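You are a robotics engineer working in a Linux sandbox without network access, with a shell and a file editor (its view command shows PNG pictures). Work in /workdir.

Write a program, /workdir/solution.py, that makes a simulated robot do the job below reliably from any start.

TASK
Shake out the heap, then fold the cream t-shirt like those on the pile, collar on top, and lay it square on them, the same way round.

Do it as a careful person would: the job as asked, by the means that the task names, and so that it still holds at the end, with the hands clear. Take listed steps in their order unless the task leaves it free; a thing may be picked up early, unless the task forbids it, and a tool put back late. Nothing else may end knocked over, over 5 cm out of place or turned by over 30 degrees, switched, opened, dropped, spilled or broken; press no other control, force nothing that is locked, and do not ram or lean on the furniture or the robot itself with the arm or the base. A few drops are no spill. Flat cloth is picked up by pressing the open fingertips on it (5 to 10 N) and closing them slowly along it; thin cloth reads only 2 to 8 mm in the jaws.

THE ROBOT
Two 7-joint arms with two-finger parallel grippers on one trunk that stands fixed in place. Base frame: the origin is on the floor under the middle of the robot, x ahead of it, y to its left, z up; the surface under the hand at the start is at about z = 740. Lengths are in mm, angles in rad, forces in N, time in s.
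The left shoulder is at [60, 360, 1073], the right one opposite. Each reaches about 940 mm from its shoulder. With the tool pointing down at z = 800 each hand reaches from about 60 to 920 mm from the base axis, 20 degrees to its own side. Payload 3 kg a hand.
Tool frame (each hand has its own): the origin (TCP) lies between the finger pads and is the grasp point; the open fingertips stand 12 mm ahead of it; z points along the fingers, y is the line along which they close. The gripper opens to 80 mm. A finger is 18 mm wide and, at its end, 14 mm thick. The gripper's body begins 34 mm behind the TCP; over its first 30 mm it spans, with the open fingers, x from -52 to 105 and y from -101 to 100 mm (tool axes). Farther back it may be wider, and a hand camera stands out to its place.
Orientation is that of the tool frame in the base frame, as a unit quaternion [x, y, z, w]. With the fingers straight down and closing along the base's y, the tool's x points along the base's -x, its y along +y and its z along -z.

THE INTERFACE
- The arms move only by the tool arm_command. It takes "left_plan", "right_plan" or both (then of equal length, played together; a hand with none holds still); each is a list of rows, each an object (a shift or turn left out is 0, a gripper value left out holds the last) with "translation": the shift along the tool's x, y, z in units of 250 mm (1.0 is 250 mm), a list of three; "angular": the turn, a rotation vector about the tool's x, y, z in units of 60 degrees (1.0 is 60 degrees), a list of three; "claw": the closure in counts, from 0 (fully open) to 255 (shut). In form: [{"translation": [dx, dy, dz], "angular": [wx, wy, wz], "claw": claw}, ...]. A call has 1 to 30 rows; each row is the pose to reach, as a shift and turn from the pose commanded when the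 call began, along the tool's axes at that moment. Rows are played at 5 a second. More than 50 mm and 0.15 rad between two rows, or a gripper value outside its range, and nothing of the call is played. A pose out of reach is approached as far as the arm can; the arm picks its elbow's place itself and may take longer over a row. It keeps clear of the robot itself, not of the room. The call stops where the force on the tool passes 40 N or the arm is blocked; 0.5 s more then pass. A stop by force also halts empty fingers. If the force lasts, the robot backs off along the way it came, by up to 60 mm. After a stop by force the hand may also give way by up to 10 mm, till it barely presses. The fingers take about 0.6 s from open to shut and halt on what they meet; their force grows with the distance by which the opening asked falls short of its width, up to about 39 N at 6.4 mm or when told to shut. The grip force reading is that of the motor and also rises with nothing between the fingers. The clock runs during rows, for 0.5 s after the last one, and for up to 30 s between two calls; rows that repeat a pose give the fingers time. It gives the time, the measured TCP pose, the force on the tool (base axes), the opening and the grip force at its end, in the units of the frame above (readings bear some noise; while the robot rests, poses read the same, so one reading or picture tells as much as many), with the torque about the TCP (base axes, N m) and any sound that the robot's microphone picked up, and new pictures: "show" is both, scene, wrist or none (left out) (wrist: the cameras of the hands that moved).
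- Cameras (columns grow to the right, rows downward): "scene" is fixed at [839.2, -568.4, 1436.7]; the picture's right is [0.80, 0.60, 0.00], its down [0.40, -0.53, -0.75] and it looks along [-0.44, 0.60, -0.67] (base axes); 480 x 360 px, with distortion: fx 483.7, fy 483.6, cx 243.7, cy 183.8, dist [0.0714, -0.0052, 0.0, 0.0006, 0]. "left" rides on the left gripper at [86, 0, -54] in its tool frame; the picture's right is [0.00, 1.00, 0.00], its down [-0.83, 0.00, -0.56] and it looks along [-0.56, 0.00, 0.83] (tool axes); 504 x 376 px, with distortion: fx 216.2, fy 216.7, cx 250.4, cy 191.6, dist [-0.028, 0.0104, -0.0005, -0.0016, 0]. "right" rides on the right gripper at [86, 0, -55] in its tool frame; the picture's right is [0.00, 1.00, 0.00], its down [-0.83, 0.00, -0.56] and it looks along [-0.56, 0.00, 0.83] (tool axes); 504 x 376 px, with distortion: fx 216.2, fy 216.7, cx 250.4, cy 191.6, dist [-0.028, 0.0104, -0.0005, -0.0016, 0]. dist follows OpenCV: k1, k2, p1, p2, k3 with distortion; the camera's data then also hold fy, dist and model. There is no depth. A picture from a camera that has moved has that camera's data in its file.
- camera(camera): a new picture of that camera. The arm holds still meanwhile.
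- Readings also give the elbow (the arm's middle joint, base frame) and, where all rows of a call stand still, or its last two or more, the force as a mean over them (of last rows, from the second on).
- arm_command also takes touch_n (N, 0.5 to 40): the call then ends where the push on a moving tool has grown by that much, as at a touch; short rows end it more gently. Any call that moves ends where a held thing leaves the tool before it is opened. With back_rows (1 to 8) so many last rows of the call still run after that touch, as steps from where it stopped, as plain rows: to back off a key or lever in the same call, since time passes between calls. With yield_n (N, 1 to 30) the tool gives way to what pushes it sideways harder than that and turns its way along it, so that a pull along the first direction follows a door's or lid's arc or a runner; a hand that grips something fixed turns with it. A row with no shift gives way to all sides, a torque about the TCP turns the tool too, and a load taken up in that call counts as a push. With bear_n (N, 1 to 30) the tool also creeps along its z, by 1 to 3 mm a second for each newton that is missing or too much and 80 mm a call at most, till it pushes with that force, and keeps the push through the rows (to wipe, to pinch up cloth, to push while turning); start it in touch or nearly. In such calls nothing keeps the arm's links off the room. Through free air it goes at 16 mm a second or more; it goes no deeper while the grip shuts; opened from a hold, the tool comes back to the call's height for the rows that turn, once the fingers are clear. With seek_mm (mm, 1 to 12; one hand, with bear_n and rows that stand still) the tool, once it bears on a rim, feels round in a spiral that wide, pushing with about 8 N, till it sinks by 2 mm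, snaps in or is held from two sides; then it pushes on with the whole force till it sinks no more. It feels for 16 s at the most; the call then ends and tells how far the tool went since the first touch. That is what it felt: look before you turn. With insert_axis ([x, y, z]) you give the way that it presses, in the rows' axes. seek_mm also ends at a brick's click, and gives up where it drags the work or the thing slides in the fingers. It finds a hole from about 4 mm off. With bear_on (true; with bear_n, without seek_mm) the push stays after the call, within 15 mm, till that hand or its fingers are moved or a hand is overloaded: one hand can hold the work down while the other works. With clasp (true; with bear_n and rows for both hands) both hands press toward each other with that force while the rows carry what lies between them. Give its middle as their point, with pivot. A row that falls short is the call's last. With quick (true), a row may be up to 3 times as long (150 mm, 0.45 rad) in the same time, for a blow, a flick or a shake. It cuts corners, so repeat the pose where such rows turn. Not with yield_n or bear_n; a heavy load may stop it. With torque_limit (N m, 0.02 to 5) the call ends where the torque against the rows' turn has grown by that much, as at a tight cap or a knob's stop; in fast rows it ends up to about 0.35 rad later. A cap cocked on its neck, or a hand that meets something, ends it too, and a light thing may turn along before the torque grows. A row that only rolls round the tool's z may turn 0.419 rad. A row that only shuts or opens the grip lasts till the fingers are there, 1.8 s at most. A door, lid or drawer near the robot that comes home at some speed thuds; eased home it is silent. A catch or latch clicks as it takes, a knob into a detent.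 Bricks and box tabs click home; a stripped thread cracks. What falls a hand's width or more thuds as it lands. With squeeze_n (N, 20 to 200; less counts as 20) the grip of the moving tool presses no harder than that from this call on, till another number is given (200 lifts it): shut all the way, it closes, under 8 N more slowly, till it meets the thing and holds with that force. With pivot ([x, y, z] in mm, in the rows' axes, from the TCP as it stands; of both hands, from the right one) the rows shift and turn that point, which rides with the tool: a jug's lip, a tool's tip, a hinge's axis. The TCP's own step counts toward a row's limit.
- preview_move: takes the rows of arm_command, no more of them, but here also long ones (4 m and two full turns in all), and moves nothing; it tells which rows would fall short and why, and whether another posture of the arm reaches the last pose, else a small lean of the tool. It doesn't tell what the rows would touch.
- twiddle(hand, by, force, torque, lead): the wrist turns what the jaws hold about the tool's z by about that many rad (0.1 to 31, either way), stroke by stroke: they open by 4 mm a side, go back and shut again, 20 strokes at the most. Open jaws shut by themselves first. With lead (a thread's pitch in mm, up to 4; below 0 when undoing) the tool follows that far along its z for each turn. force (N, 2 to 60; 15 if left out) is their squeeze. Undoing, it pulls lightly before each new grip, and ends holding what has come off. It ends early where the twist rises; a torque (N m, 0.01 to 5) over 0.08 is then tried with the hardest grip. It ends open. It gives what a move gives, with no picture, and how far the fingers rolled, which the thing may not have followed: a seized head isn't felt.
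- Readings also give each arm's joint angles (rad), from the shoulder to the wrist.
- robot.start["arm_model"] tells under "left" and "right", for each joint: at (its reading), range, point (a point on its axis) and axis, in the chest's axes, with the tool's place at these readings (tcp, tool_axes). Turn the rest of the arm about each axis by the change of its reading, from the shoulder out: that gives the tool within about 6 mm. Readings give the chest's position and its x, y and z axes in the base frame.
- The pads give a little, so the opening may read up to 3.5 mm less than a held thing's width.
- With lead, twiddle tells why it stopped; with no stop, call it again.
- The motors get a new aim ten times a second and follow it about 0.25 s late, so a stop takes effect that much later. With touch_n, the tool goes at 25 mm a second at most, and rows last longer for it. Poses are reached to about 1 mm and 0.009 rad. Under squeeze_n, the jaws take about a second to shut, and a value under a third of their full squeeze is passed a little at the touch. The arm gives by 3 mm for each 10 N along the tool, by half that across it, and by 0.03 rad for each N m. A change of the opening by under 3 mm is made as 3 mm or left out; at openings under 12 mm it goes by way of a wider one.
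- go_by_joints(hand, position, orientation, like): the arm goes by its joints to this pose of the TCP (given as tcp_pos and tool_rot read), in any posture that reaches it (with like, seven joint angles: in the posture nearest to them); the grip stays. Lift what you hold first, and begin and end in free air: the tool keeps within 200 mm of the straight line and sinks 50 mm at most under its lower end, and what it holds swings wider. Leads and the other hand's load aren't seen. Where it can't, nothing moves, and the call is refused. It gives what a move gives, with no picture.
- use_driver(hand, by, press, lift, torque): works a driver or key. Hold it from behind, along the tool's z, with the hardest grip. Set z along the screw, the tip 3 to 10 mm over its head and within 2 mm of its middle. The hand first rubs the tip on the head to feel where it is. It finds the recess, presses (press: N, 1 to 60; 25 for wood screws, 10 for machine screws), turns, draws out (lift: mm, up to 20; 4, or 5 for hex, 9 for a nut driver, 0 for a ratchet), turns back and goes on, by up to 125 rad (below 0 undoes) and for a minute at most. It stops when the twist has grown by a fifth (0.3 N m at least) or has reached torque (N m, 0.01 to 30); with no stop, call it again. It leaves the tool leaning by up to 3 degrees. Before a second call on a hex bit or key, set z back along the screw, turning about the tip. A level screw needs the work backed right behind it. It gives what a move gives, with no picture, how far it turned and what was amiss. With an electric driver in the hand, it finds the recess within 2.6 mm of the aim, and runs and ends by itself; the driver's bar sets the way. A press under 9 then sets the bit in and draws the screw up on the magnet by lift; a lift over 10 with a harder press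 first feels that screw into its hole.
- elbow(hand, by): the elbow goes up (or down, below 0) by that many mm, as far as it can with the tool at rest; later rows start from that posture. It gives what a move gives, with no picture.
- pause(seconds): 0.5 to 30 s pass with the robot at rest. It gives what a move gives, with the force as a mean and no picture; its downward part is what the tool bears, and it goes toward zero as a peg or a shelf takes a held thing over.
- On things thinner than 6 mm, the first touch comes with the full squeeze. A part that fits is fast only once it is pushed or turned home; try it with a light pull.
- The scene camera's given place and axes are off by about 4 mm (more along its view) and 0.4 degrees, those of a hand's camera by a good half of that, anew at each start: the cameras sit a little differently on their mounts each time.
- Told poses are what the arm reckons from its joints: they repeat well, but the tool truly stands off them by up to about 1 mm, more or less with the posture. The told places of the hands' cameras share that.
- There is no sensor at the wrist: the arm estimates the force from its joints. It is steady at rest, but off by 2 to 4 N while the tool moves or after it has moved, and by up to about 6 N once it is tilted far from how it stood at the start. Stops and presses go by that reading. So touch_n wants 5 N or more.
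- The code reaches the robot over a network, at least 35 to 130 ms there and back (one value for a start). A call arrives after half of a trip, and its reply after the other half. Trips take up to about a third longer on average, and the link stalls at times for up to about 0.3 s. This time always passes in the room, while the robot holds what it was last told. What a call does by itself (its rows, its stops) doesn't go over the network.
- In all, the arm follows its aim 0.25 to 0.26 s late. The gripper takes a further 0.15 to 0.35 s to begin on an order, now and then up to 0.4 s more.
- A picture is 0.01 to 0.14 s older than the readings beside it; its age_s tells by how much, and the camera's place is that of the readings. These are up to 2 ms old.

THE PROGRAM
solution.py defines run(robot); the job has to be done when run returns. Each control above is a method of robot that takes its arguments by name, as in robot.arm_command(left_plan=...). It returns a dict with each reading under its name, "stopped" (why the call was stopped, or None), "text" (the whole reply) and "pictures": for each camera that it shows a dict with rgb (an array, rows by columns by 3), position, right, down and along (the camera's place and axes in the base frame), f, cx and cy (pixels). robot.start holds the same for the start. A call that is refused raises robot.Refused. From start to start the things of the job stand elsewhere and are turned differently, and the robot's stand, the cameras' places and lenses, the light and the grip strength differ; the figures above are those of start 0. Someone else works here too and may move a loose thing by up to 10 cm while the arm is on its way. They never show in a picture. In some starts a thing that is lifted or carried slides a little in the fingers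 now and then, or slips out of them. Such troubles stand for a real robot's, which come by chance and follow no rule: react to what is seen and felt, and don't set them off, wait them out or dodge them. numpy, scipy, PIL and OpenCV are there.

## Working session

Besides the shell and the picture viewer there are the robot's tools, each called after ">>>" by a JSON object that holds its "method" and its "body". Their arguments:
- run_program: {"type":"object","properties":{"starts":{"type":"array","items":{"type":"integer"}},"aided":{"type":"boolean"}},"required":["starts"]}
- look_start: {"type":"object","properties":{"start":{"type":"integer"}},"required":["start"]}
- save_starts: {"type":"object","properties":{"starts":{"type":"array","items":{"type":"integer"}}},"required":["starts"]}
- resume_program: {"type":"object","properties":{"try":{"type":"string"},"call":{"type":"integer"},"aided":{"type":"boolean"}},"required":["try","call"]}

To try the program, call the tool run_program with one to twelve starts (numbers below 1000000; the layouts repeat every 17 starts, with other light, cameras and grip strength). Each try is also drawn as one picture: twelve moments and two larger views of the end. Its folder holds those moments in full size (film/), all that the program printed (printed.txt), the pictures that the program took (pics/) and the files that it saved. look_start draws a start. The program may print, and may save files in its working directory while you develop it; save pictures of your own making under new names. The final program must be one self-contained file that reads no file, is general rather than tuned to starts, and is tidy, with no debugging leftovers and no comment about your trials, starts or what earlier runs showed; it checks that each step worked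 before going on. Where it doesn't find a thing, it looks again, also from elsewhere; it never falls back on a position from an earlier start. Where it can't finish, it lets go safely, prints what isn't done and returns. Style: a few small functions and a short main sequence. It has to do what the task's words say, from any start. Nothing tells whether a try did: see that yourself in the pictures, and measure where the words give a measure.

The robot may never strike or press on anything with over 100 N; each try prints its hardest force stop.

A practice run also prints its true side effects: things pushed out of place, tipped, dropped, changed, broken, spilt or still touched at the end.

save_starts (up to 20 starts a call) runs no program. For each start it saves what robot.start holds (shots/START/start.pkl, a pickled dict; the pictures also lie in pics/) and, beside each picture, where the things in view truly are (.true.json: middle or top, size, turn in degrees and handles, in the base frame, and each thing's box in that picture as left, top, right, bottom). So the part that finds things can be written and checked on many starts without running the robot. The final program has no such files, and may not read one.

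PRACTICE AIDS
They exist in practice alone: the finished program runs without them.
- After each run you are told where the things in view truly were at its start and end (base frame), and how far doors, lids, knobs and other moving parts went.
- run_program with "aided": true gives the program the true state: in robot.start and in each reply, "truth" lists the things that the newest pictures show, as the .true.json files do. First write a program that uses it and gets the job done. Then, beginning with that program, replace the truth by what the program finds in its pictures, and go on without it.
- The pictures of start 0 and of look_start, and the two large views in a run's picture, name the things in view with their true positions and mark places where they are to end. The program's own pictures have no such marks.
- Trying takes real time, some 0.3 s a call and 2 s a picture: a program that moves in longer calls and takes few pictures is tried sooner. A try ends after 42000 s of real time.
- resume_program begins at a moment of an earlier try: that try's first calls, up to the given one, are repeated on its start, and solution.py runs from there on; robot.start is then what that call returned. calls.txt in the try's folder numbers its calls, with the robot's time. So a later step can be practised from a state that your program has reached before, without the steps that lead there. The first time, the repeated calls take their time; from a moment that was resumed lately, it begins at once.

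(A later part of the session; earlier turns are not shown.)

```bash
cd /workdir && cat dev/wrap.py dev/x1.py dev/all.sh dev/story.sh dev/brief.sh dev/sub.py; cat dev/plans.py
```

```text
# ================================================================ development harness (not part of the final program)
import sys as _sys, time as _time
_LOG = open("log.txt", "w")
CLOCK_LIMIT = 215
def log(*a): print(*a, file=_LOG, flush=True)
def _short(v):
    if isinstance(v, (tuple, list)): return "(" + ", ".join(_short(x) for x in v) + ")"
    if isinstance(v, np.ndarray): return str(np.round(v, 1).tolist()) if v.size < 7 else f"<area {int(v.sum() * 4)}>"
    if isinstance(v, (float, np.floating)): return f"{v:.1f}"
    if isinstance(v, Table): return f"front {v.front} left {v.left} pile {v.pile.round(1)} shirt {v.shirt.round()}"
    return "" if isinstance(v, View) else str(v)
def _traced(name):
    f = globals()[name]
    def wrapped(*a, **k):
        r = f(*a, **k); log("   *", name, _short(r)); return r
    globals()[name] = wrapped
for _n in "survey find_box find_tip find_hem find_collar find_flat plan_flat plan_fold plan_stretch look_at_shirt".split(): _traced(_n)
def _stackf():
    f, st = _sys._getframe(1), []
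    while f: st.append(f.f_code.co_name); f = f.f_back
    return st
class _TimeUp(BaseException): pass
class _Proxy:
    def __init__(s, robot): s.r, s.start, s.Refused, s.n, s.clock = robot, robot.start, robot.Refused, 0, 0
    def __getattr__(s, name):
        def call(**k):
            if s.clock > CLOCK_LIMIT + s.start.get("clock", 0): raise _TimeUp
            f, st = _sys._getframe(1), []
            while f: st.append(f.f_code.co_name); f = f.f_back
            st = [x for x in st[:st.index("run")] if x not in ("play", "go", "wrapped", "<listcomp>", "fold_and_stack", "pictures", "attempt", "<genexpr>", "shake_out")][:2][::-1]
            t = _time.time(); s.n += 1
            try: r = getattr(s.r, name)(**k)
            except s.Refused as e: log(s.n, "REFUSED", name, e); raise
            s.clock = r.get("clock", s.clock)
            try: s.note(name, k, r, st)
            except Exception as e: log("log failed", repr(e))
            return r
        return call
    def note(s, name, k, r, st):
            if name == "camera":
                T = [t for t in r.get("truth", []) if t["name"] == "cream t-shirt"]
                log(s.n, "pic", k["camera"], *[[np.array(c).astype(int).tolist() for c in t["own_corners"] + [t["neck"]]] + [t["top_z"]] for t in T if k["camera"] != "left"],
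                    *[("outline", np.array(t["corners"]).astype(int).tolist()) for t in T if "check_stack" in _stackf()],
                    *[(np.round(t["centre"]).tolist(), t["yaw"] + 90) for t in r.get("truth", []) if "folded" in t["name"] and "look_at_pile" in st])
            else:
                hs = [h for h in HANDS if h + "_plan" in k or k.get("hand") == h]
                log(s.n, f"[{s.clock:.0f}]", "/".join(st), *[f"{h[0]} {np.round(r[h + '_tcp_pos']).astype(int).tolist()} w{r[h + '_width']:.1f} g{r[h + '_finger_force']:.0f} f{norm(np.array(r[h + '_contact_force'])):.0f}" for h in hs], (r["stopped"] or "")[:140])
_run = run
_print = print
def print(*a, **k):
    _print(*a, **k)
    if "file" not in k: log("!!", *a)
def run(robot):
    try: _run(_Proxy(robot))
    except _TimeUp: print("time limit of the harness")

_strip = check_strip
def check_strip(arms, table, guess):
    mask = look_at_shirt(arms, table)[1]
    pose, width, length = find_box(mask, guess[2])
    table.expect(table.shirt, place([100, 250], pose)[0])
    E = np.array([[edge_from(mask, place([0, v], pose)[0], way(pose[2] + 90 * SIDE[h])) for h in HANDS] for v in (0, -190, -100, 100, 220)])
    log("   fill", round(area(mask) / width / length, 2), "widths at 0,-190,-100,100,220", norm(E[:, 0] - E[:, 1]).round())
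    if width > 270 or length < 440: raise Setback("bad strip")
    return pose, E[0]
_stack = check_stack
def check_stack(arms, table):
    try: _stack(arms, table)
    except Setback as e: log("   CHECK FAILED", e)
    if MOCK: return
    a = table.pile[2]
    for yaw, d in ((a + 90, 260), (a - 90, 230), (a, 200)):
        try: arms.pictures({"right": (at(table.pile[:2] - d * way(yaw), 900), tool(yaw + 180 if False else yaw, 0))})
        except Setback as e: log("   side view", e)
_fas = fold_and_stack
def fold_and_stack(arms, table, afresh):
    global DRAPE, FOLD_LINE
    if min(norm(table.pile_home[:2] - np.array([(477,-438),(647,-552),(491,-555),(482,-125),(419,-190),(548,-174)]))) < 15:
        FOLD_LINE = np.array([[102, 48], [101, 470]], float)
        DRAPE = [(38, 415, 6, 0), (43, 380, 6, 0), (198, 220, 6, 0), (228, 200, 6, 0), (150, 180, 4, 15), (55, 85, 1, 15), (5, 38, 0, 15), (-3, 30, 0, 15)]
        log("VARIANT mild")
    return _fas(arms, table, afresh)
MOCK = "kin" in _sys.modules
cd /workdir; cat src/[0-9]_*.py dev/wrap.py $1 > /tmp/main.py; sed 's#"log.txt"#"log2.txt"#' /tmp/main.py > /tmp/main2.py
(python3 dev/world.py /tmp/main.py 0 1 2 3 4 5 6 7 8 > /tmp/o1 2>&1 & python3 dev/world.py /tmp/main2.py 9 10 11 12 13 14 15 16 > /tmp/o2 2>&1; wait); cat /tmp/o1 /tmp/o2 | cut -c1-170
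#!/bin/bash
# story.sh run start: decisions only
grep "pinch.* g[1-9]\|Setback\|stopped\|find_hem\|find_collar\|find_flat\|look_at_shirt (\|find_tip\|fill\|CHECK\|plan_flat" runs/$1_start$2/log.txt | sed 's/the force on the tool passed its limit/FORCE/; s/(the readings.*//; s/, /,/g; s/ *\* look_at_shirt (,<area \([0-9]*\)...>)/LOOK a\1/; s/ *\* find_hem (\[\(.*\)\],\(.*\))/ hem \2/; s/ *\* find_collar (\[.*\],\(.*\))/ col \1/; s/ *\* find_flat (\[.*\],\(.*\))/ flat \1/; s/ *\* find_tip (\(.*\))/ tip \1/; s/ *\* plan_flat/ plan/; s/stopped in row.*changed b.*/taut/; s/open_up\/lay_stretched.*taut/taut/; s/take_tips.pinch/T/' | awk '{ if ($0 ~ /^LOOK|^!!|spread|fold_sides|lay_on/) printf "\n%s", $0; else printf " |%s", $0 } END {print ""}' | cut -c1-260
#!/bin/bash
# brief.sh run start [max lines]
grep -v "pic left\|release\|unwind\|survey\|VARIANT\|take_tip r \|take_tip l \|look_at_shirt l\|_shake_pic\|look_at_shirt (\|find_collar\|plan_stretch" runs/$1_start$2/log.txt | sed 's/the force on the tool passed its limit/FORCE/; s/(the readings.*//; s/shake_out\///; s/, /,/g' | awk '!(/pinch/ && / g0 /&& !/FORCE/)' | cut -c1-150 | head -${3:-200}
def sub(f,*pairs):
    s=open(f).read()
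    for a,b in pairs:
        assert s.count(a)>=1,(f,a); s=s.replace(a,b)
    open(f,'w').write(s)
exec(open('/workdir/dev/lib2.py').read())
for k in range(17):
    t=Table(GP[k][0]-189,min(GP[k][1]-37,666),PILE[k].copy(),vec(*CUFF[k]))
    t0=time.time(); f=plan_flat(t); F,p,work=plan_fold(t,f); room=Table(t.front,t.left,work,t.shirt); c=plan_strip(t,F,room)[0]
    R=lambda P:[int(reach(h,q)) for h,q in zip(HANDS,P)]
    hem=place(pair(156,HEM_GRIP),f); top=place(pair(156,20),f); g=place(fold_grip(*F),f); e=place(fold_grip(*F),p); sp=place(pair(84,245),p)
    half=np.vstack([NECK_TO_SLEEVE[2:5], [[215, 110], [195, 210], [HALF_BODY, 350], [HALF_BODY, SHIRT_LENGTH]]])
    print(k,'flat',f.round().astype(int),'hem',R(hem),int(t.cramped(hem).max()),'top',R(top),'mg',int(t.margin(place(np.vstack([half,half*[-1,1]]),f)).min()),F,'pinch',R(g),int(t.cramped(g).max()),'| strip',p.round().astype(int),'end',R(e),int(t.cramped(e).max()),'spine',R(sp),int(room.cramped(sp).max()),'mg',int(room.margin(place(trace(rectangle(215,10,491),10),p)).min()),'cost',int(c),'over',int(overreach(work)),'%.1fs'%(time.time()-t0))
```

```bash
cd /workdir && cat dev/world.py; cat dev/lib2.py; cat dev/cache.py dev/feat.py dev/packets.py dev/looksheet.py
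```

```text
"""Mock robot with a toy world that is drawn into the hand cameras. usage: world.py solution.py starts..."""
import sys,os,inspect,runpy,pickle,traceback
sys.path.insert(0,'/workdir/dev')
import mock,kin
exec(open('/workdir/dev/lib2.py').read())
HALF=np.vstack([NECK_TO_SLEEVE,[[175,185],[173,491]]]); SHIRT=np.vstack([HALF,(HALF*[-1,1])[::-1]])
def pose_from(a,b,A,B):
    ang=heading(B-A)-heading(np.diff(place([a,b],vec(0,0,0)),axis=0)[0]); p=vec(0,0,ang); p[:2]=(A+B)/2-place([a,b],p).mean(0); return p
class World(mock.Mock):
    def __init__(s,n):
        super().__init__(n); k=n%17; s.front=GP[k][0]-189; s.left=GP[k][1]-35; s.pile=PILE[k].copy(); s.tip=vec(*CUFF[k])+[12,0]
        s.heap=s.tip+[-20,135]; s.shapes=[s.heap+85*way(np.arange(0,360,20.)),s.tip+np.array([[-15,0],[15,0],[10,90],[-25,90]])]; s.print=None; s.packet=False; s.base={h:s.start['pictures'][h] for h in HANDS}
        s.rel={}
        for h in HANDS:
            R=Rotation.from_quat(s.start[h+'_tool_rot']).inv(); b=s.base[h]
            s.rel[h]={k:R.apply(np.array(b[k])-(np.array(s.start[h+'_tcp_pos']) if k=='position' else 0)) for k in('position','right','down','along')}
    def stack(s): return [f.function for f in inspect.stack(0)]
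    def arm_command(s,**kw):
        st=s.stack(); s.label='/'.join(f for f in st[1:6][::-1] if f not in('play','go','arm_command','<module>','run','wrapped','call'))
        r=super().arm_command(**kw); L,R=(r[h+'_tcp_pos'][:2] for h in HANDS)
        for h in HANDS:
            P,Rr,pts,_=kin.fk(h,s.q[h],True); B=P+mock.BODY@Rr.T
            if h=='right' and min(pts[3][1]-70,B[:,1].min())<s.left-1245+40: s.notes.append(f'  start {s.n} {s.label}: WALL elbow {pts[3].round()}')
            if ((B[:,1]>s.left-5)&(B[:,2]<870)).any(): s.notes.append(f'  start {s.n} {s.label}: CLUTTER {P.round()}')
            if B[:,0].max()>s.front+700: s.notes.append(f'  start {s.n} {s.label}: BACK {P.round()}')
        if 'shake_by_tip' in st and r['left_tcp_pos'][2]<1080 and s.w['left']<10 and 'take_tips' not in st:
            d=way(-60.); s.shapes=[place([[0,0],[70,70],[70,400],[-70,400],[-70,70]],np.r_[L+230*d,-60])]; s.print=None
        if 'release' in st and 'play' in st and 'go' not in st:
            s.print=None
            if 'put_down' in st: s.shapes=[s.shapes[0],R+np.array([[-15,62],[15,62],[50,-300],[-50,-300]])]
            elif 'lay_stretched' in st and os.environ.get('DIAG') and 'open_by_sleeves' not in st: s.shapes=[place(np.array([p for p in SHIRT if tuple(p)!=(173,491)])*[-1,1],pose_from([-262,130],[160,460],L,R))]
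            elif 'lay_stretched' in st: p=pose_from([250,130],[-250,130],L,R); s.shapes=[place([[265,115],[173,190],[173,491],[-173,491],[-173,190],[-265,115]],p)]; s.print=p
            elif 'spread' in st:
                f=[f for f in inspect.stack(0) if f.function=='spread'][0].frame.f_locals; p=f['plan']; s.shapes=[place(SHIRT,p)]; s.print=p
                if os.environ.get('TWICE') and not getattr(s,'once',0): s.once=1; s.shapes=[place(SHIRT*[0.94,0.93]+[0,30],p)]
            elif 'fold_sides' in st:
                f=[f for f in inspect.stack(0) if f.function=='fold_sides'][0].frame.f_locals; p=f['plan']; s.shapes=[place(rectangle(210,0,486),p)]; s.print=p
            elif any(f.startswith('lay_') for f in st): s.shapes=[]
        if 'slide_pile' in st:
            f=[f for f in inspect.stack(0) if f.function=='slide_pile'][0].frame.f_locals; s.pile=pushed(f['table'].pile,f['target'])
        return r
    def camera(s,camera):
        r=super().camera(camera); P,R=kin.fk(camera,s.q[camera]); pic=dict(s.base[camera])
        for k,v in s.rel[camera].items(): pic[k]=R@v+(P if k=='position' else 0)
        im=np.zeros((376,504,3),np.uint8); im[:]=(60,60,60)
        def poly(Q,z,col):
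            Q=trace(np.vstack([Q,Q[:1]]),10); uv=project(pic,np.c_[Q,np.full(len(Q),z)]); uv=uv[uv[:,0]!=-99]
            if len(uv)>2: cv2.fillPoly(im,[(uv*16).astype(np.int32)],col,cv2.LINE_AA,4)
        def leaves(p,v,z):
            for u in(-45,0,45):
                for dv in(-25,0,25): poly(place([u*(1-dv/50)/1.5,v+dv],p)+7*way(np.arange(0,360,45.)),z,(110,112,75))
        im[:]=(120,112,98); poly(np.array([[-100,-900],[s.front,-900],[s.front,900],[-100,900]]),740,(60,60,60))
        poly(np.array([[160,0],[350,0],[350,130],[160,130]])+[s.front,s.left],740,(190,150,100))
        for Q in s.shapes: poly(Q,744,(190,174,143))
        if s.print is not None: leaves(s.print,160,744)
        poly(place(rectangle(202,-112,114),s.pile),781,(190,174,143)); leaves(s.pile,55,781)
        pic['rgb']=np.clip(im+np.random.default_rng(0).normal(0,1.5,im.shape),0,255).astype(np.uint8); r['pictures']={camera:pic}; return r
if __name__=='__main__':
    os.makedirs('/tmp/mock',exist_ok=True); f=os.path.abspath(sys.argv[1]); os.chdir('/tmp/mock')
    for n in map(int,sys.argv[2:]):
        m=World(n)
        try: runpy.run_path(f)['run'](m)
        except Exception as e: print('FAILED',m.label); traceback.print_exc(limit=-3)
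        print(f'start {n}: {m.t:.0f}s {m.calls} calls')
        if m.notes: print('\n'.join(dict.fromkeys(m.notes[:14])))
import sys,time,os,glob,json; sys.path.insert(0,'/workdir/dev'); sys.path.insert(0,'/workdir')
from vis import load, grid as gridlines
from mont import mont
for _f in sorted(glob.glob('/workdir/src/[0-9]_*.py')): exec(compile(open(_f).read(),_f,'exec'))
def cell(p): return np.moveaxis((np.asarray(p,float)[...,:2]-GRID[0,0])/CELL,-1,0)
def rgbtop(pic,z=744):
    im=cv2.remap(pic['rgb'],project(pic,np.dstack([GRID,np.full(GRID.shape[:2],z)])),None,cv2.INTER_CUBIC)
    return np.clip(im[...,::-1]*(200/np.percentile(im,98)),0,255).astype(np.uint8).copy()
def dots(im,P,col,r=1):
    for p in np.reshape(P,(-1,2)): cv2.circle(im,tuple(int(round(v)) for v in cell(p)[::-1]),r,col,-1)
def crop(im,x0,x1,y0,y1,s=1):
    a,b=np.maximum(cell([x0,y0]).astype(int),0),cell([x1,y1]).astype(int); im=im[a[0]:b[0],a[1]:b[1]]
    return cv2.resize(im,None,fx=s,fy=s,interpolation=cv2.INTER_CUBIC)
GP={0:(524,257),1:(424,357),2:(474,657),3:(474,207),4:(424,657),5:(474,307),6:(474,657),7:(424,707),8:(524,157),9:(424,607),10:(424,707),11:(424,557),12:(424,357),13:(424,557),14:(424,557),15:(424,657),16:(424,357)}
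PILE={0:(543,-515,-81),1:(477,-438,-108),2:(531,-206,-100),3:(481,-605,-97),4:(580,-185,-93),5:(647,-552,-120),6:(548,-174,-98),7:(482,-125,-111),8:(623,-598,-58),9:(498,-287,-71),10:(598,-57,-69),11:(592,-210,-74),12:(491,-555,-112),13:(419,-190,-108),14:(544,-327,-78),15:(552,-162,-105),16:(498,-436,-104)}
PILE={k:vec(v[0],v[1],v[2]+90) for k,v in PILE.items()}
CUFF={0:(614,-280),1:(651,-167),2:(675,116),3:(590,-403),4:(608,127),5:(650,-269),6:(600,74),7:(567,160),8:(640,-407),9:(533,13),10:(586,217),11:(558,-58),12:(607,-252),13:(588,25),14:(607,-1),15:(604,137),16:(531,-181)}
def pics(d): return sorted(glob.glob(d+'/pics/*.png'))
import re,ast
def shots(d):
    """(call, camera, file, truth, label of the move before) for each picture of a run"""
    F=[f for f in pics(d) if not os.path.basename(f).startswith('000')]; out=[]; last=''; hist=[]
    for l in open(d+'/log.txt'):
        w=l.split()
        if len(w)>2 and w[1]=='pic':
            m=re.search(r'\[\[.*?\], [\d.]+\]',l); f=F[len(out)]; assert w[2] in f,(l,f)
            out.append(dict(call=int(w[0]),cam=w[2],file=f,truth=np.array(ast.literal_eval(m.group(0))[:5]) if m else None,hist=hist[-6:]))
        elif len(w)>2 and w[1].startswith('[') and w[0].isdigit() and 'unwind' not in w[2]: hist=hist+[w[2]]
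    return out
def looks(d):
    S=shots(d); return [(a,b) for a,b in zip(S,S[1:]) if a['cam']=='left' and b['cam']=='right' and b['call']==a['call']+1]
def both(a,b,z=744):
    A,B=load(a['file']),load(b['file']); ia,ib=rgbtop(A,z),rgbtop(B,z); sa,sb=top_view(A,z)[1],top_view(B,z)[1]
    wa=sa/(1+(norm(GRID-A['position'][:2])/200)**8); wb=sb/(1+(norm(GRID-B['position'][:2])/200)**8)
    return ((ia*wa[...,None]+ib*wb[...,None])/(wa+wb+1e-12)[...,None]).astype(np.uint8),A,B
def mark(im,T):
    if T is not None:
        for k,p in enumerate(T): cv2.putText(im,'0123N'[k],tuple(int(v) for v in cell(p)[::-1]+[-4,4]),0,0.45,(0,0,255),1)
import sys,pickle
exec(open('/workdir/dev/lib2.py').read())
from multiprocessing import Pool
def one(d):
    out=[]; n=int(d.split('start')[1]); k=n%17
    t=Table(GP[k][0]-189,GP[k][1]-35,PILE[k],vec(0,0))
    for a,b in looks(d)[1:]:
        if b['truth'] is None or any('pile' in h for h in a['hist'][-1:]): continue
        try:
            A,B=load(a['file']),load(b['file']); V=View([A,B]); c=np.r_[560,(A['position'][1]+B['position'][1])/2]
            m=patch_near(V.cloth&t.free(),c)
        except Setback: continue
        out.append(dict(d=d,n=n,call=a['call'],hist=a['hist'],truth=b['truth'],mask=m,leaves=V.leaves&m,foot=V.footprint,im=both(a,b)[0],light=V.light.astype(np.float16),files=(a['file'],b['file'])))
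    return out
if __name__=='__main__':
    for run in sys.argv[1:]:
        with Pool(2) as p: R=sum(p.map(one,sorted(glob.glob(f'runs/{run}_start*'))),[])
        pickle.dump(R,open(f'/tmp/looks_{run}.pkl','wb')); print(run,len(R))
import pickle,sys
exec(open('/workdir/dev/lib2.py').read())
from multiprocessing import Pool
R=sum((pickle.load(open(f'/tmp/looks_{r}.pkl','rb')) for r in sys.argv[1:]),[])
def one(i):
    r=R[i]; T=r['truth']; m=r['mask']; hp,he=find_hem(m); fp,fe=find_flat(m,hp); cp,ce=find_collar(m)
    c=place(pair(173,SHIRT_LENGTH),hp); d=min(norm(c-T[:2,:2]).max(),norm(c[::-1]-T[:2,:2]).max())
    L=GRID[r['leaves']]; lu,lv=local(np.median(L,0),hp) if len(L)>12 else (np.nan,np.nan)
    return (he,f"{r['n']} c{r['call']:3d} {(r['hist'][-2] if len(r['hist'])>1 else '')[:14]:14s} area {m.sum()*4//1000:3d} hem {he:4.1f} (off {d:3.0f}) flat {fe:4.1f} collar {ce:4.1f} (off {norm(place([0,15],cp)[0]-T[4,:2]):3.0f}) leaves {len(L):3d} at {lu:4.0f},{lv:4.0f}")
with Pool(2) as p: out=p.map(one,range(len(R)))
for he,s in sorted(out):
    if he<9 or 'collar  ' in s and float(s.split('collar')[1].split()[0])<5.6: print(s)
import sys
exec(open('/workdir/dev/lib2.py').read())
run=sys.argv[1]; ims=[];labs=[]
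for n in sys.argv[2:]:
    d=f'runs/{run}_start{n}'; S=shots(d)
    k=[i for i,s in enumerate(S) if s['hist'] and s['hist'][-1].startswith('check_stack')]
    if not k: continue
    top=S[k[0]]; P=load(top['file']); im=rgbtop(P,795); c=np.array(P['position'][:2])+[70,0]
    l=[l for l in open(d+'/log.txt') if l.startswith(f"{top['call']} pic")][0]
    o=np.array(ast.literal_eval(re.search(r"'outline', (\[\[.*?\]\])",l).group(1))); m=re.search(r"\(\[([-\d.]+), ([-\d.]+), 7[67]\d.0\], ([-\d.]+)\)",l); pile=np.array(list(map(float,m.groups())))
    c=pile[:2]; x0,y0=c-170; im=crop(im,x0,x0+340,y0,y0+340,2.2)
    f=lambda p:tuple(int(v) for v in ((np.array(p[:2])-[x0,y0])*1.1)[::-1])
    cv2.polylines(im,[np.array([f(p) for p in place(rectangle(215,-122,122),pile)])],True,(0,255,0),1)
    cv2.polylines(im,[np.array([f(p) for p in o])],True,(255,0,0),1)
    for j,p in enumerate(top['truth']): cv2.putText(im,'0123N'[j],f(p),0,0.45,(0,0,255),1)
    row=[im]+[np.clip(cv2.imread(S[i]['file'])[20:270,85:420]*1.3,0,255).astype(np.uint8) for i in k[1:4]]
    for r in row: ims.append(cv2.resize(r,(374,374) if r is im else (374,280))); labs.append(str(n))
ims=[np.vstack([i,np.zeros((374-len(i),374,3),np.uint8)]) for i in ims]
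mont(ims,4,'/tmp/a.png',1,labs)
import sys
exec(open('/workdir/dev/lib2.py').read())
run=sys.argv[1]; cols=int(sys.argv[2]); ims=[];labs=[]
for n in sys.argv[3:]:
    d=f'runs/{run}_start{n}'; L=looks(d)[1:]
    for a,b in L[:cols]:
        im,A,B=both(a,b); mark(im,b['truth']); c=(A['position'][1]+B['position'][1])/2
        y0=max(c-380,-798); ims.append(cv2.resize(crop(im,200,920,y0,y0+760,1),(304,288))); labs.append(f"{n} c{a['call']} "+(a['hist'][-2].split('/')[0] if len(a['hist'])>1 else ''))
    while len(ims)%cols: ims.append(np.zeros((288,304,3),np.uint8)); labs.append('')
mont(ims,cols,'/tmp/a.png',1,labs)
```

```bash
cd /workdir && cat dev/mock.py; sed -n 1,60p dev/kin.py; ls dev; ls /tmp/*.pkl
```

```text
"""Kinematic stand-in for the robot: checks row limits, reach, joint limits and clearances."""
import pickle,json,numpy as np,sys
sys.path.insert(0,'/workdir/dev')
from scipy.spatial.transform import Rotation as Rot
import kin
def segd(a,b,c,d):
    s=np.linspace(0,1,9)[:,None]
    return np.linalg.norm((a+(b-a)*s)[:,None]-(c+(d-c)*s)[None],axis=-1).min()
def track(h,q,p,R,n=25):
    m=kin.ST['arm_model'][h]; lo,hi=np.array(m['range']).T
    for i in range(n):
        P,Rr,pts,axs=kin.fk(h,q,True)
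        e=np.r_[(p-P)/300,Rot.from_matrix(R@Rr.T).as_rotvec()]
        J=np.vstack([np.cross(axs,P-pts).T/300,axs.T]); free=np.ones(7)
        for _ in range(2):
            Jf=J*free; Jp=Jf.T@np.linalg.inv(Jf@Jf.T+0.001*np.eye(6)); d=Jp@e
            if i<2:
                g=np.zeros(7); g[:3]=np.cross(axs[:3],pts[3]-pts[0])[:,2]/330*0.15; g+=-0.5*(np.clip(q-(hi-.4),0,None)-np.clip(lo+.4-q,0,None))
                d+=(np.eye(7)-Jp@Jf)@g*free
            free=free*~(((q<=lo+1e-6)&(d<0))|((q>=hi-1e-6)&(d>0)))
        d*=min(1,0.2/(np.abs(d).max()+1e-9)); q=np.clip(q+d,lo,hi)
        if i>2 and np.abs(e).max()<1e-3: break
    return q
BODY=np.array([[x,y,z] for x,w in((-52,100),(35,100),(105,30)) for y in(-w,w) for z in(-34,-64)])
def capsules(h,q):
    P,R,pts,_=kin.fk(h,q,True); z=R[:,2]
    return [(pts[1],pts[3],65),(pts[3],pts[4],60),(pts[4],P-210*z,60),(P-260*z,P-110*z,52),(P-65*z+75*R[:,1],P-65*z-75*R[:,1],35),(P-60*z,P-60*z+90*R[:,0],25),(P,P-40*z,15)]
class Mock:
    class Refused(Exception): pass
    mock=True
    def __init__(s,n,verbose=True):
        s.start=pickle.load(open(f'/workdir/shots/{n}/start.pkl','rb')); s.n=n
        s.start['truth']=json.load(open(f'/workdir/shots/{n}/pics/000_right.true.json'))['things']
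        s.q={h:np.array(s.start[h+'_joint angles']) for h in('left','right')}; s.t=0; s.w={'left':80,'right':80}; s.calls=0; s.notes=[]; s.label=''
    def reply(s,stopped=None):
        r={'clock':s.t,'stopped':stopped,'text':'','pictures':{}}
        for h in s.q:
            P,R=kin.fk(h,s.q[h]); r.update({h+'_tcp_pos':P,h+'_tool_rot':Rot.from_matrix(R).as_quat(),h+'_width':s.w[h],h+'_finger_force':20,h+'_contact_force':[0,0,0],h+'_joint angles':s.q[h]})
        return r
    def camera(s,camera):
        s.calls+=1; r=s.reply(); r['pictures']={camera:None}; return r
    def go_by_joints(s,hand,position,orientation,like):
        s.calls+=1; s.t+=2; s.q[hand]=track(hand,np.array(like),np.array(position),Rot.from_quat(orientation).as_matrix(),60); return s.reply()
    def pause(s,seconds): s.t+=seconds; return s.reply()
    def arm_command(s,left_plan=None,right_plan=None,quick=False,**o):
        s.calls+=1
        plans={h:p for h,p in(('left',left_plan),('right',right_plan)) if p}
        assert len({len(p) for p in plans.values()})==1
        base={h:kin.fk(h,s.q[h]) for h in plans}; prev={h:(np.zeros(3),Rot.identity()) for h in plans}; bad={}
        def note(k,v,txt):
            if k not in bad or v>bad[k][0]: bad[k]=(v,txt)
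        for i in range(len(next(iter(plans.values())))):
            for h,p in plans.items():
                d=np.array(p[i].get('translation',[0,0,0]))*250; a=Rot.from_rotvec(np.array(p[i].get('angular',[0,0,0]))*np.pi/3); k=3 if quick else 1
                assert np.linalg.norm(d-prev[h][0])<=50*k and (prev[h][1].inv()*a).magnitude()<=0.15*k,('step',s.calls,i,np.linalg.norm(d-prev[h][0]),(prev[h][1].inv()*a).magnitude())
                prev[h]=(d,a); P=base[h][0]+base[h][1]@d; R=base[h][1]@a.as_matrix()
                q0=s.q[h]; s.q[h]=q=track(h,q0,P,R); Pp,Rr,pts,_=kin.fk(h,q,True)
                if 'claw' in p[i]: s.w[h]=max(4,80*(1-p[i]['claw']/255))
                e=np.linalg.norm(P-Pp); ea=Rot.from_matrix(R@Rr.T).magnitude()
                if e>3 or ea>.02: note('short'+h,e,f'{h} SHORT {e:.0f}mm {ea:.2f} at {P.round()} q={q.round(2)}')
                r=np.linalg.norm(pts[4]-pts[0])
                if r>708: note('str'+h,r,f'{h} stretched {r:.0f} at {P.round()}')
                lo,hi=np.array(kin.ST['arm_model'][h]['range']).T; mg=np.minimum(q-lo,hi-q); mg[3]=hi[3]-q[3]
                if mg.min()<0.07: note('lim'+h,-mg.min(),f'{h} joint{mg.argmin()+1} margin {mg.min():.2f} at {P.round()} q={q.round(2)}')
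                z=(P+BODY@R.T)[:,2].min()
                if z<748: note('low'+h,-z,f'{h} body z {z:.0f} at {P.round()}')
            gap=min(segd(a,b,c,d)-r1-r2 for a,b,r1 in capsules('left',s.q['left']) for c,d,r2 in capsules('right',s.q['right']))
            if gap<(0 if 'pile' in s.label or 'release' in s.label or 'pictures' in s.label else 25): note('gap',-gap,f'arms gap {gap:.0f} at L{kin.fk("left",s.q["left"])[0].round()} R{kin.fk("right",s.q["right"])[0].round()}')
            s.t+=0.2
        s.t+=0.6
        for v,txt in bad.values(): s.notes.append(f'  start {s.n} call {s.calls} t={s.t:.0f} {s.label}: {txt}')
        return s.reply()
if __name__=='__main__':
    import runpy,os
    os.makedirs('/tmp/mock',exist_ok=True); f=os.path.abspath(sys.argv[1]); os.chdir('/tmp/mock')
    for n in map(int,sys.argv[2:]):
        m=Mock(n)
        try: runpy.run_path(f)['run'](m)
        except AssertionError as e: print('FAILED',m.label,e)
        print(f'start {n}: {m.t:.0f}s {m.calls} calls'); 
        if m.notes: print('\n'.join(m.notes))
import pickle,numpy as np,sys
sys.path.insert(0,'/workdir/dev')
import os; _c=os.getcwd(); os.chdir('/tmp')
from base import *
os.chdir(_c)
from scipy.optimize import least_squares
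ST=pickle.load(open('/workdir/shots/0/start.pkl','rb'))
CH=np.array([0,0,1073.])
def rod(a,t):
    K=np.array([[0,-a[2],a[1]],[a[2],0,-a[0]],[-a[1],a[0],0]]); return np.eye(3)+np.sin(t)*K+(1-np.cos(t))*K@K
def fk(h,q,full=False):
    m=ST['arm_model'][h]; R=np.eye(3); t=np.zeros(3); pts=[];axs=[]
    for i in range(7):
        a=np.array(m['axis'][i]); a/=np.linalg.norm(a); p=np.array(m['point'][i])
        pts.append(R@p+t+CH); axs.append(R@a)
        r=rod(a,q[i]-m['at'][i]); t=R@(p-r@p)+t; R=R@r
    P=R@np.array(m['tcp'])+t+CH; Rt=R@np.array(m['tool_axes']).T
    return (P,Rt,np.array(pts),np.array(axs)) if full else (P,Rt)
def ik(h,p,r,q0=None,n=80):
    r=rotation(r); m=ST['arm_model'][h]; lo,hi=np.array(m['range']).T
    qn=np.array([0,0,0,2.0,0,1.2,0.0])
    q=np.array(qn if q0 is None else q0,float)
    for i in range(n):
        P,R,pts,axs=fk(h,q,True)
        e=np.r_[(np.array(p)-P)/300,Rot.from_matrix(r.as_matrix()@R.T).as_rotvec()]
        J=np.vstack([np.cross(axs,P-pts).T/300,axs.T])
        free=np.ones(7)
        for _ in range(2):
            Jf=J*free
            d=Jf.T@np.linalg.solve(Jf@Jf.T+0.003*np.eye(6),e)
            free=free*~(((q<=lo+1e-6)&(d<0))|((q>=hi-1e-6)&(d>0)))
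        d*=min(1,0.3/(np.abs(d).max()+1e-9))
        q=np.clip(q+d,lo,hi)
        if np.abs(e).max()<1e-3: break
    return q,np.linalg.norm(e[:3])*300,np.linalg.norm(e[3:])
aid.py
all.sh
base.py
brief.sh
cache.py
dry.py
e1.py
e2.py
e3.py
e4.py
e5.py
e6.py
e7.py
e8.py
feat.py
kin.py
lib.py
lib2.py
looksheet.py
mkvar.py
mock.py
packets.py
plans.py
see.py
src_v1
src_v2
src_v3
src_v3a
stage.py
story.sh
sub.py
tips.py
tops.py
tv.py
var.py
vis.py
world.py
wrap.py
x1.py
x2.py
/tmp/looks_023.pkl
/tmp/looks_025.pkl
/tmp/looks_025old.pkl
```

```bash
cd /workdir && for s in 221 222 223 224 225 226 227 228 229 231 233 237; do echo "== $s (layout $((s%17)))"; bash dev/story.sh 026 $s | cut -c1-200; done 2>&1 | head -150
```

```text
== 221 (layout 0)

LOOK a26 | hem 21.4 | col 13.0 | flat 24.0 | tip [630.1,-265.4],105.2 |12 [24] T l [627,-263,757] w5.8 g7 f3  | tip [534.3,-120.5],85.6 |20 [44] T r [534,-116,755] w5.0 g18 f1 
LOOK a131 | hem 3.0 | col 5.3 | flat 9.9
32 [67] spread/pinch l [422,-39,755] w2.9 g18 f4 r [428,-328,754] w3.4 g10 f30  | plan [824.0,-82.1,0.0]
LOOK a163 | hem 1.7 | col 5.1 | flat 1.8
44 [103] fold_sides/pinch l [355,13,755] w3.9 g15 f8 r [776,34,756] w4.3 g12 f7 
LOOK a94 |   fill 0.94 widths at 0,-190,-100,100,220 [207. 201. 206. 201. 192.]
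LOOK a95 |   fill 0.93 widths at 0,-190,-100,100,220 [208. 200. 205. 201. 193.]
64 [151] lay_on_pile/pinch l [680,-54,757] w4.8 g39 f8 r [590,-190,756] w6.5 g13 f8 
69 [165] lay_on_pile/pinch l [680,-54,756] w6.9 g17 f9 r [591,-190,756] w7.0 g17 f9 
== 222 (layout 1)

LOOK a29 | hem 21.3 | col 12.4 | flat 24.0 | tip [661.9,-153.0],124.7 |12 [24] T l [660,-150,756] w4.8 g6 f2  | tip [578.7,-20.2],124.8 |19 [43] T r [579,-20,756] w50.9 g1 f4  |20 [46] T r [577,-17,75
LOOK a134 | hem 3.3 | col 4.9 | flat 10.0
32 [70] spread/pinch l [400,71,755] w3.6 g12 f8 r [413,-232,756] w4.0 g43 f1  | plan [796.0,51.5,15.0]
LOOK a165 | hem 2.2 | col 5.4 | flat 1.8
44 [104] fold_sides/pinch l [710,141,755] w3.6 g42 f8 r [314,26,756] w3.6 g43 f7 
LOOK a100 |   fill 0.95 widths at 0,-190,-100,100,220 [213. 210. 212. 212. 210.]
LOOK a100 |   fill 0.94 widths at 0,-190,-100,100,220 [212. 210. 212. 212. 210.]
63 [150] lay_on_pile/pinch l [488,110,757] w7.2 g19 f8 r [532,-52,758] w6.5 g20 f7  |   CHECK FAILED the shirt does not lie square on the pile
== 223 (layout 2)

LOOK a26 | hem 21.4 | col 12.8 | flat 24.0 | tip [675.1,136.1],119.0 |12 [20] T l [673,140,755] w4.6 g10 f2  | tip [490.1,131.5],60.7 |20 [40] T r [493,136,758] w9.2 g33 f12  |22 [46] taut
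LOOK a48 | hem 16.9 | col 6.0 | flat 24.0 | tip [743.1,282.7],-83.6 |33 [67] T l [745,279,757] w7.6 g18 f8  | tip [574.0,73.4],124.5 |41 [87] T r [572,77,755] w6.2 g14 f4 
LOOK a56 | hem 15.6 | col 7.8 | flat 23.5 | tip [692.3,-68.3],118.4 |54 [122] T l [690,-65,756] w6.7 g17 f3  | tip [509.0,24.6],74.5 |63 [145] T r [510,28,755] w5.1 g19 f1 
LOOK a95 | hem 10.4 | col 2.6 | flat 24.0 | tip [470.0,258.3],-32.0 | tip [700.9,-70.9],129.2 | tip [470.0,258.3],-32.0 |78 [179] T l [473,256,755] w4.4 g11 f2  | tip [591.5,31.8],139.7 |86 [199] T r 
== 224 (layout 3)

LOOK a27 | hem 21.3 | col 13.1 | flat 24.0 | tip [608.8,-391.2],100.7 |12 [19] T r [607,-387,754] w4.8 g8 f3 
LOOK a36 | hem 18.2 | col 9.6 | flat 24.0 | tip [560.9,-13.2],-91.1 |22 [38] T l [561,-17,755] w4.0 g8 f2  | tip [581.6,-161.1],111.3 |30 [56] T r [580,-157,756] w8.1 g23 f7 
LOOK a67 | hem 14.4 | col 6.9 | flat 24.0 | tip [566.3,-295.4],8.1 |43 [84] T l [565,-292,758] w3.1 g8 f4  | tip [583.9,-159.2],124.5 |51 [103] T r [582,-156,755] w5.1 g6 f1 
LOOK a107 | hem 7.2 | col 3.5 | flat 24.0 | tip [412.8,-147.1],-29.4 | tip [762.8,-459.3],131.4 |63 [128] T l [416,-150,755] w4.6 g13 f2 r [760,-456,754] w5.1 g6 f2 
LOOK a126 | hem 3.1 | col 4.9 | flat 11.1
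75 [151] spread/pinch l [420,-106,755] w2.6 g17 f7 r [458,-398,755] w3.5 g13 f12  | plan [816.0,-171.6,-5.0]
LOOK a163 | hem 1.9 | col 4.7 | flat 1.2
88 [189] fold_sides/pinch l [358,-32,755] w4.2 g15 f7 r [769,-67,754] w3.7 g44 f8 
LOOK a100 |   fill 0.93 widths at 0,-190,-100,100,220 [214. 214. 216. 206. 200.]
== 225 (layout 4)

LOOK a28 | hem 21.4 | col 12.5 | flat 24.0 | tip [621.7,136.7],114.0 |12 [20] T l [620,140,755] w4.2 g20 f4  | tip [617.1,88.6],130.4 |20 [39] T r [614,92,755] w3.5 g19 f2 
LOOK a133 | hem 4.0 | col 5.9 | flat 10.0
32 [63] spread/pinch l [453,398,754] w6.4 g11 f7 r [372,110,755] w3.7 g8 f8  | plan [816.0,158.0,5.0]
LOOK a150 | hem 3.8 | col 5.6 | flat 2.6
44 [90] spread/pinch l [336,271,758] w5.3 g20 f9 r [365,-32,755] w3.7 g7 f8  | plan [816.0,158.0,5.0]
LOOK a151 | hem 4.1 | col 5.7 | flat 2.5 | tip [331.7,266.2],-41.1 |58 [122] T l [335,264,756] w12.3 g2 f4  | tip [492.8,38.2],79.7 |66 [142] T r [494,42,756] w4.8 g6 f1 
LOOK a92 | hem 11.0 | col 5.0 | flat 23.4 | tip [695.8,-25.4],130.9 |80 [174] T l [692,-22,755] w6.2 g3 f2  | tip [495.4,131.4],42.0 |89 [197] T r [498,133,755] w7.0 g7 f2  |91 [204] open_up/lay_stret
!! Setback: a hand does not hold the shirt
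== 226 (layout 5)

LOOK a28 | hem 21.4 | col 12.3 | flat 24.0 | tip [661.6,-256.7],118.5 |12 [20] T l [659,-254,758] w5.6 g5 f2  | tip [560.3,-65.0],111.1 |20 [40] T r [558,-61,754] w5.3 g14 f3 
LOOK a132 | hem 2.8 | col 4.4 | flat 9.7
32 [64] spread/pinch l [405,-11,754] w4.3 g7 f9 r [447,-312,755] w4.0 g10 f8  | plan [796.0,-64.8,0.0]
LOOK a165 | hem 1.9 | col 5.4 | flat 2.8
43 [91] fold_sides/pinch l [736,42,755] w44.0 g0 f2 r [325,41,756] w42.5 g1 f3 
44 [99] fold_sides/pinch l [738,42,754] w4.3 g8 f7 r [325,41,755] w4.3 g29 f9 
LOOK a99 |   fill 0.94 widths at 0,-190,-100,100,220 [210. 208. 212. 212. 203.]
LOOK a99 |   fill 0.94 widths at 0,-190,-100,100,220 [210. 208. 212. 211. 203.]
64 [149] lay_on_pile/pinch l [531,78,757] w6.8 g14 f8 r [558,-84,756] w4.7 g5 f8 
69 [164] lay_on_pile/pinch l [531,78,757] w8.1 g9 f9 r [558,-84,756] w7.8 g14 f9  |   CHECK FAILED the shirt does not lie square on the pile |91 [215] return_pile/slide_pile r [696,-323,776] w80.0 g0 
!! Setback: a move ended early: stopped in row 6 (right hand): FORCE at 43 N 
== 227 (layout 6)

LOOK a26 | hem 21.4 | col 13.0 | flat 24.0 | tip [612.4,86.8],107.0 |12 [19] T l [612,91,756] w5.1 g11 f1  | tip [624.0,55.9],124.7 |20 [40] T r [621,59,755] w11.3 g1 f2 
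LOOK a112 | hem 7.4 | col 2.6 | flat 24.0 | tip [788.2,435.6],-134.1 | tip [398.4,152.5],23.9 |33 [66] T l [786,432,755] w4.7 g39 f3 r [403,154,755] w4.3 g7 f2 
LOOK a125 | hem 3.3 | col 4.1 | flat 11.1
45 [88] spread/pinch l [457,422,755] w4.2 g14 f6 r [408,127,756] w4.1 g15 f8  | plan [818.0,175.5,5.0]
LOOK a158 | hem 2.6 | col 5.1 | flat 1.0
58 [125] fold_sides/pinch l [745,60,755] w4.2 g12 f8 r [348,38,757] w3.7 g15 f8 
LOOK a96 |   fill 0.94 widths at 0,-190,-100,100,220 [212. 209. 213. 210. 206.]
70 [155] lay_on_pile/pinch l [546,270,757] w6.8 g16 f8 r [650,140,757] w5.8 g8 f8  |   CHECK FAILED the shirt does not lie square on the pile
== 228 (layout 7)

LOOK a27 | hem 21.2 | col 13.1 | flat 24.0 | tip [585.0,169.3],86.1 |13 [22] T l [586,173,755] w4.4 g20 f1  | tip [519.0,90.1],65.8 |21 [43] T r [521,95,755] w4.2 g11 f3 
LOOK a116 | hem 7.3 | col 2.8 | flat 11.5 | tip [784.7,450.5],-140.7 | tip [386.9,167.6],21.9 |34 [68] T l [782,448,755] w4.6 g9 f1 r [391,170,755] w4.2 g12 f4 
LOOK a120 | hem 4.0 | col 4.8 | flat 24.0
47 [93] spread/pinch l [457,396,756] w3.6 g30 f6 r [404,112,758] w4.0 g29 f8  | plan [814.0,125.4,-20.0]
LOOK a157 | hem 2.6 | col 4.7 | flat 1.2
58 [121] fold_sides/pinch l [340,193,757] w4.8 g29 f8 r [702,70,756] w3.6 g19 f7 
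LOOK a95 |   fill 0.93 widths at 0,-190,-100,100,220 [211. 208. 212. 216. 173.]
70 [150] lay_on_pile/pinch l [524,198,757] w48.8 g1 f4 r [466,42,758] w48.8 g0 f3 
71 [158] lay_on_pile/pinch l [525,197,757] w6.8 g17 f7 r [467,42,758] w6.8 g16 f9  |   CHECK FAILED the shirt does not lie square on the pile
== 229 (layout 8)

LOOK a27 | hem 21.4 | col 12.3 | flat 24.0 | tip [646.5,-390.8],109.0 |12 [19] T r [646,-387,755] w5.0 g7 f3 
LOOK a38 | hem 18.8 | col 9.4 | flat 24.0 | tip [546.0,-45.0],-79.2 |22 [38] T l [547,-49,755] w4.7 g5 f3  | tip [590.7,-223.3],116.9 |30 [58] T r [589,-220,755] w6.8 g12 f5  |34 [70] open_up/lay_stre
!! Setback: a move ended early: stopped in row 15 (right hand): FORCE at 55 N 
LOOK a83 | hem 10.3 | col 5.8 | flat 24.0 | tip [702.1,-56.8],-21.4 |42 [82] T l [702,-57,756] w50.5 g1 f1  |43 [85] T l [706,-59,755] w4.3 g8 f3  | tip [504.6,-145.1],78.5 |51 [106] T r [507,-141,756
!! Setback: a hand does not hold the shirt
LOOK a44 | hem 17.4 | col 5.8 | flat 24.0 | tip [559.2,-118.4],-118.3 |67 [138] T l [560,-123,759] w8.1 g7 f14  | tip [577.0,-151.1],110.1 |75 [157] T r [577,-147,757] w8.7 g15 f9  |77 [164] taut
LOOK a70 | hem 13.9 | col 7.6 | flat 24.0 | tip [561.6,-248.2],-4.6 |88 [184] T l [566,-249,756] w4.0 g7 f1  | tip [553.0,-259.7],102.7 |96 [204] T r [552,-256,755] w4.7 g7 f3 
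== 231 (layout 10)

LOOK a26 | hem 21.4 | col 12.5 | flat 24.0 | tip [597.8,230.6],113.0 |12 [23] T l [596,234,755] w4.1 g37 f1  | tip [633.0,206.1],122.9 |20 [48] T r [630,204,757] w5.9 g24 f6 
LOOK a112 | hem 7.0 | col 2.0 | flat 24.0 | tip [880.4,495.9],-132.7 | tip [487.6,200.3],19.1 |31 [75] T l [870,496,840] w53.0 g0 f3 r [489,199,840] w52.8 g0 f3 stopped in row 17 (left hand): FORCE at
!! Setback: a move ended early: stopped in row 17 (left hand): FORCE at 80 N 
LOOK a112 | hem 7.0 | col 1.9 | flat 24.0 | tip [880.6,496.4],-132.9 | tip [489.4,200.9],18.9 |37 [87] T l [874,496,827] w53.0 g0 f3 r [491,199,839] w52.8 g0 f2 stopped in row 18 (left hand): FORCE at
!! Setback: a move ended early: stopped in row 18 (left hand): FORCE at 169 N 
LOOK a112 | hem 6.9 | col 2.0 | flat 24.0 | tip [489.4,201.1],18.3 | tip [539.9,183.1],119.1 |55 [128] T r [538,187,755] w4.3 g14 f3 
LOOK a127 | hem 2.9 | col 4.1 | flat 11.2
68 [159] spread/pinch l [519,477,756] w4.2 g10 f10 r [455,179,755] w3.1 g38 f8  | plan [778.0,302.4,10.0]
LOOK a161 | hem 2.5 | col 4.7 | flat 1.8 | tip [331.6,59.4],63.9 |81 [194] T l [334,64,754] w3.6 g38 f1  | tip [634.5,217.0],117.4 |89 [218] T r [632,214,758] w4.2 g39 f7 
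== 233 (layout 12)

LOOK a28 | hem 21.3 | col 12.7 | flat 24.0 | tip [625.6,-242.0],105.8 |12 [20] T l [623,-239,757] w4.0 g22 f2  | tip [566.7,26.2],116.9 |20 [41] T r [564,30,755] w5.4 g9 f4 
LOOK a136 | hem 2.9 | col 4.5 | flat 10.0
32 [64] spread/pinch l [405,74,755] w2.9 g22 f7 r [418,-215,754] w4.0 g8 f11  | plan [774.0,19.7,25.0]
LOOK a169 | hem 1.8 | col 5.8 | flat 2.3
43 [98] fold_sides/pinch l [683,98,755] w4.7 g6 f8 r [303,-88,755] w3.6 g22 f8 
LOOK a99 |   fill 0.94 widths at 0,-190,-100,100,220 [213. 207. 211. 209. 204.]
LOOK a99 |   fill 0.94 widths at 0,-190,-100,100,220 [213. 205. 209. 210. 204.]
63 [145] lay_on_pile/pinch l [486,119,757] w8.3 g12 f7 r [528,-44,756] w6.5 g9 f9  |   CHECK FAILED the shirt does not lie square on the pile |83 [193] return_pile/slide_pile r [562,-376,775] w79.9 g0
!! Setback: a move ended early: stopped in row 6 (right hand): FORCE at 50 N  |88 [203] return_pile/slide_pile r [563,-376,775] w79.9 g0 f8 stopped in row 6 (right hand): FORCE at 46 N 
!! Setback: a move ended early: stopped in row 6 (right hand): FORCE at 46 N 
!! Setback: the pile is not back in its place
== 237 (layout 16)

LOOK a27 | hem 21.3 | col 13.1 | flat 24.0 | tip [551.4,-172.8],101.8 |12 [20] T l [551,-170,755] w4.4 g20 f2  | tip [622.1,41.2],134.2 |20 [40] T r [620,44,756] w6.7 g5 f5  |22 [47] open_up/lay_stret
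!! Setback: a hand does not hold the shirt
LOOK a45 | hem 17.8 | col 8.0 | flat 24.0 | tip [573.3,13.8],-105.9 |36 [71] T l [572,10,755] w6.7 g10 f4  | tip [552.3,1.9],138.5 |44 [90] T r [550,4,755] w5.5 g4 f3  |46 [97] open_up/lay_stretched l
!! Setback: a hand does not hold the shirt
LOOK a41 | hem 17.9 | col 7.4 | flat 24.0 | tip [504.5,67.7],-65.7 |60 [121] T l [507,64,756] w5.9 g5 f5  | tip [607.9,-6.5],99.5 |69 [140] T r [608,-3,756] w7.8 g10 f7 
LOOK a98 | hem 10.4 | col 2.9 | flat 10.8 | tip [454.3,15.2],-28.3 | tip [749.4,-299.6],139.6 |81 [165] T l [458,14,755] w5.2 g5 f4 r [746,-297,754] w3.3 g3 f3 
LOOK a111 | hem 5.2 | col 4.2 | flat 24.0
93 [188] spread/pinch l [460,118,757] w4.4 g20 f9 r [447,-197,756] w5.2 g20 f8  | plan [800.0,52.8,15.0]
LOOK a145 | hem 2.9 | col 4.6 | flat 1.6
```

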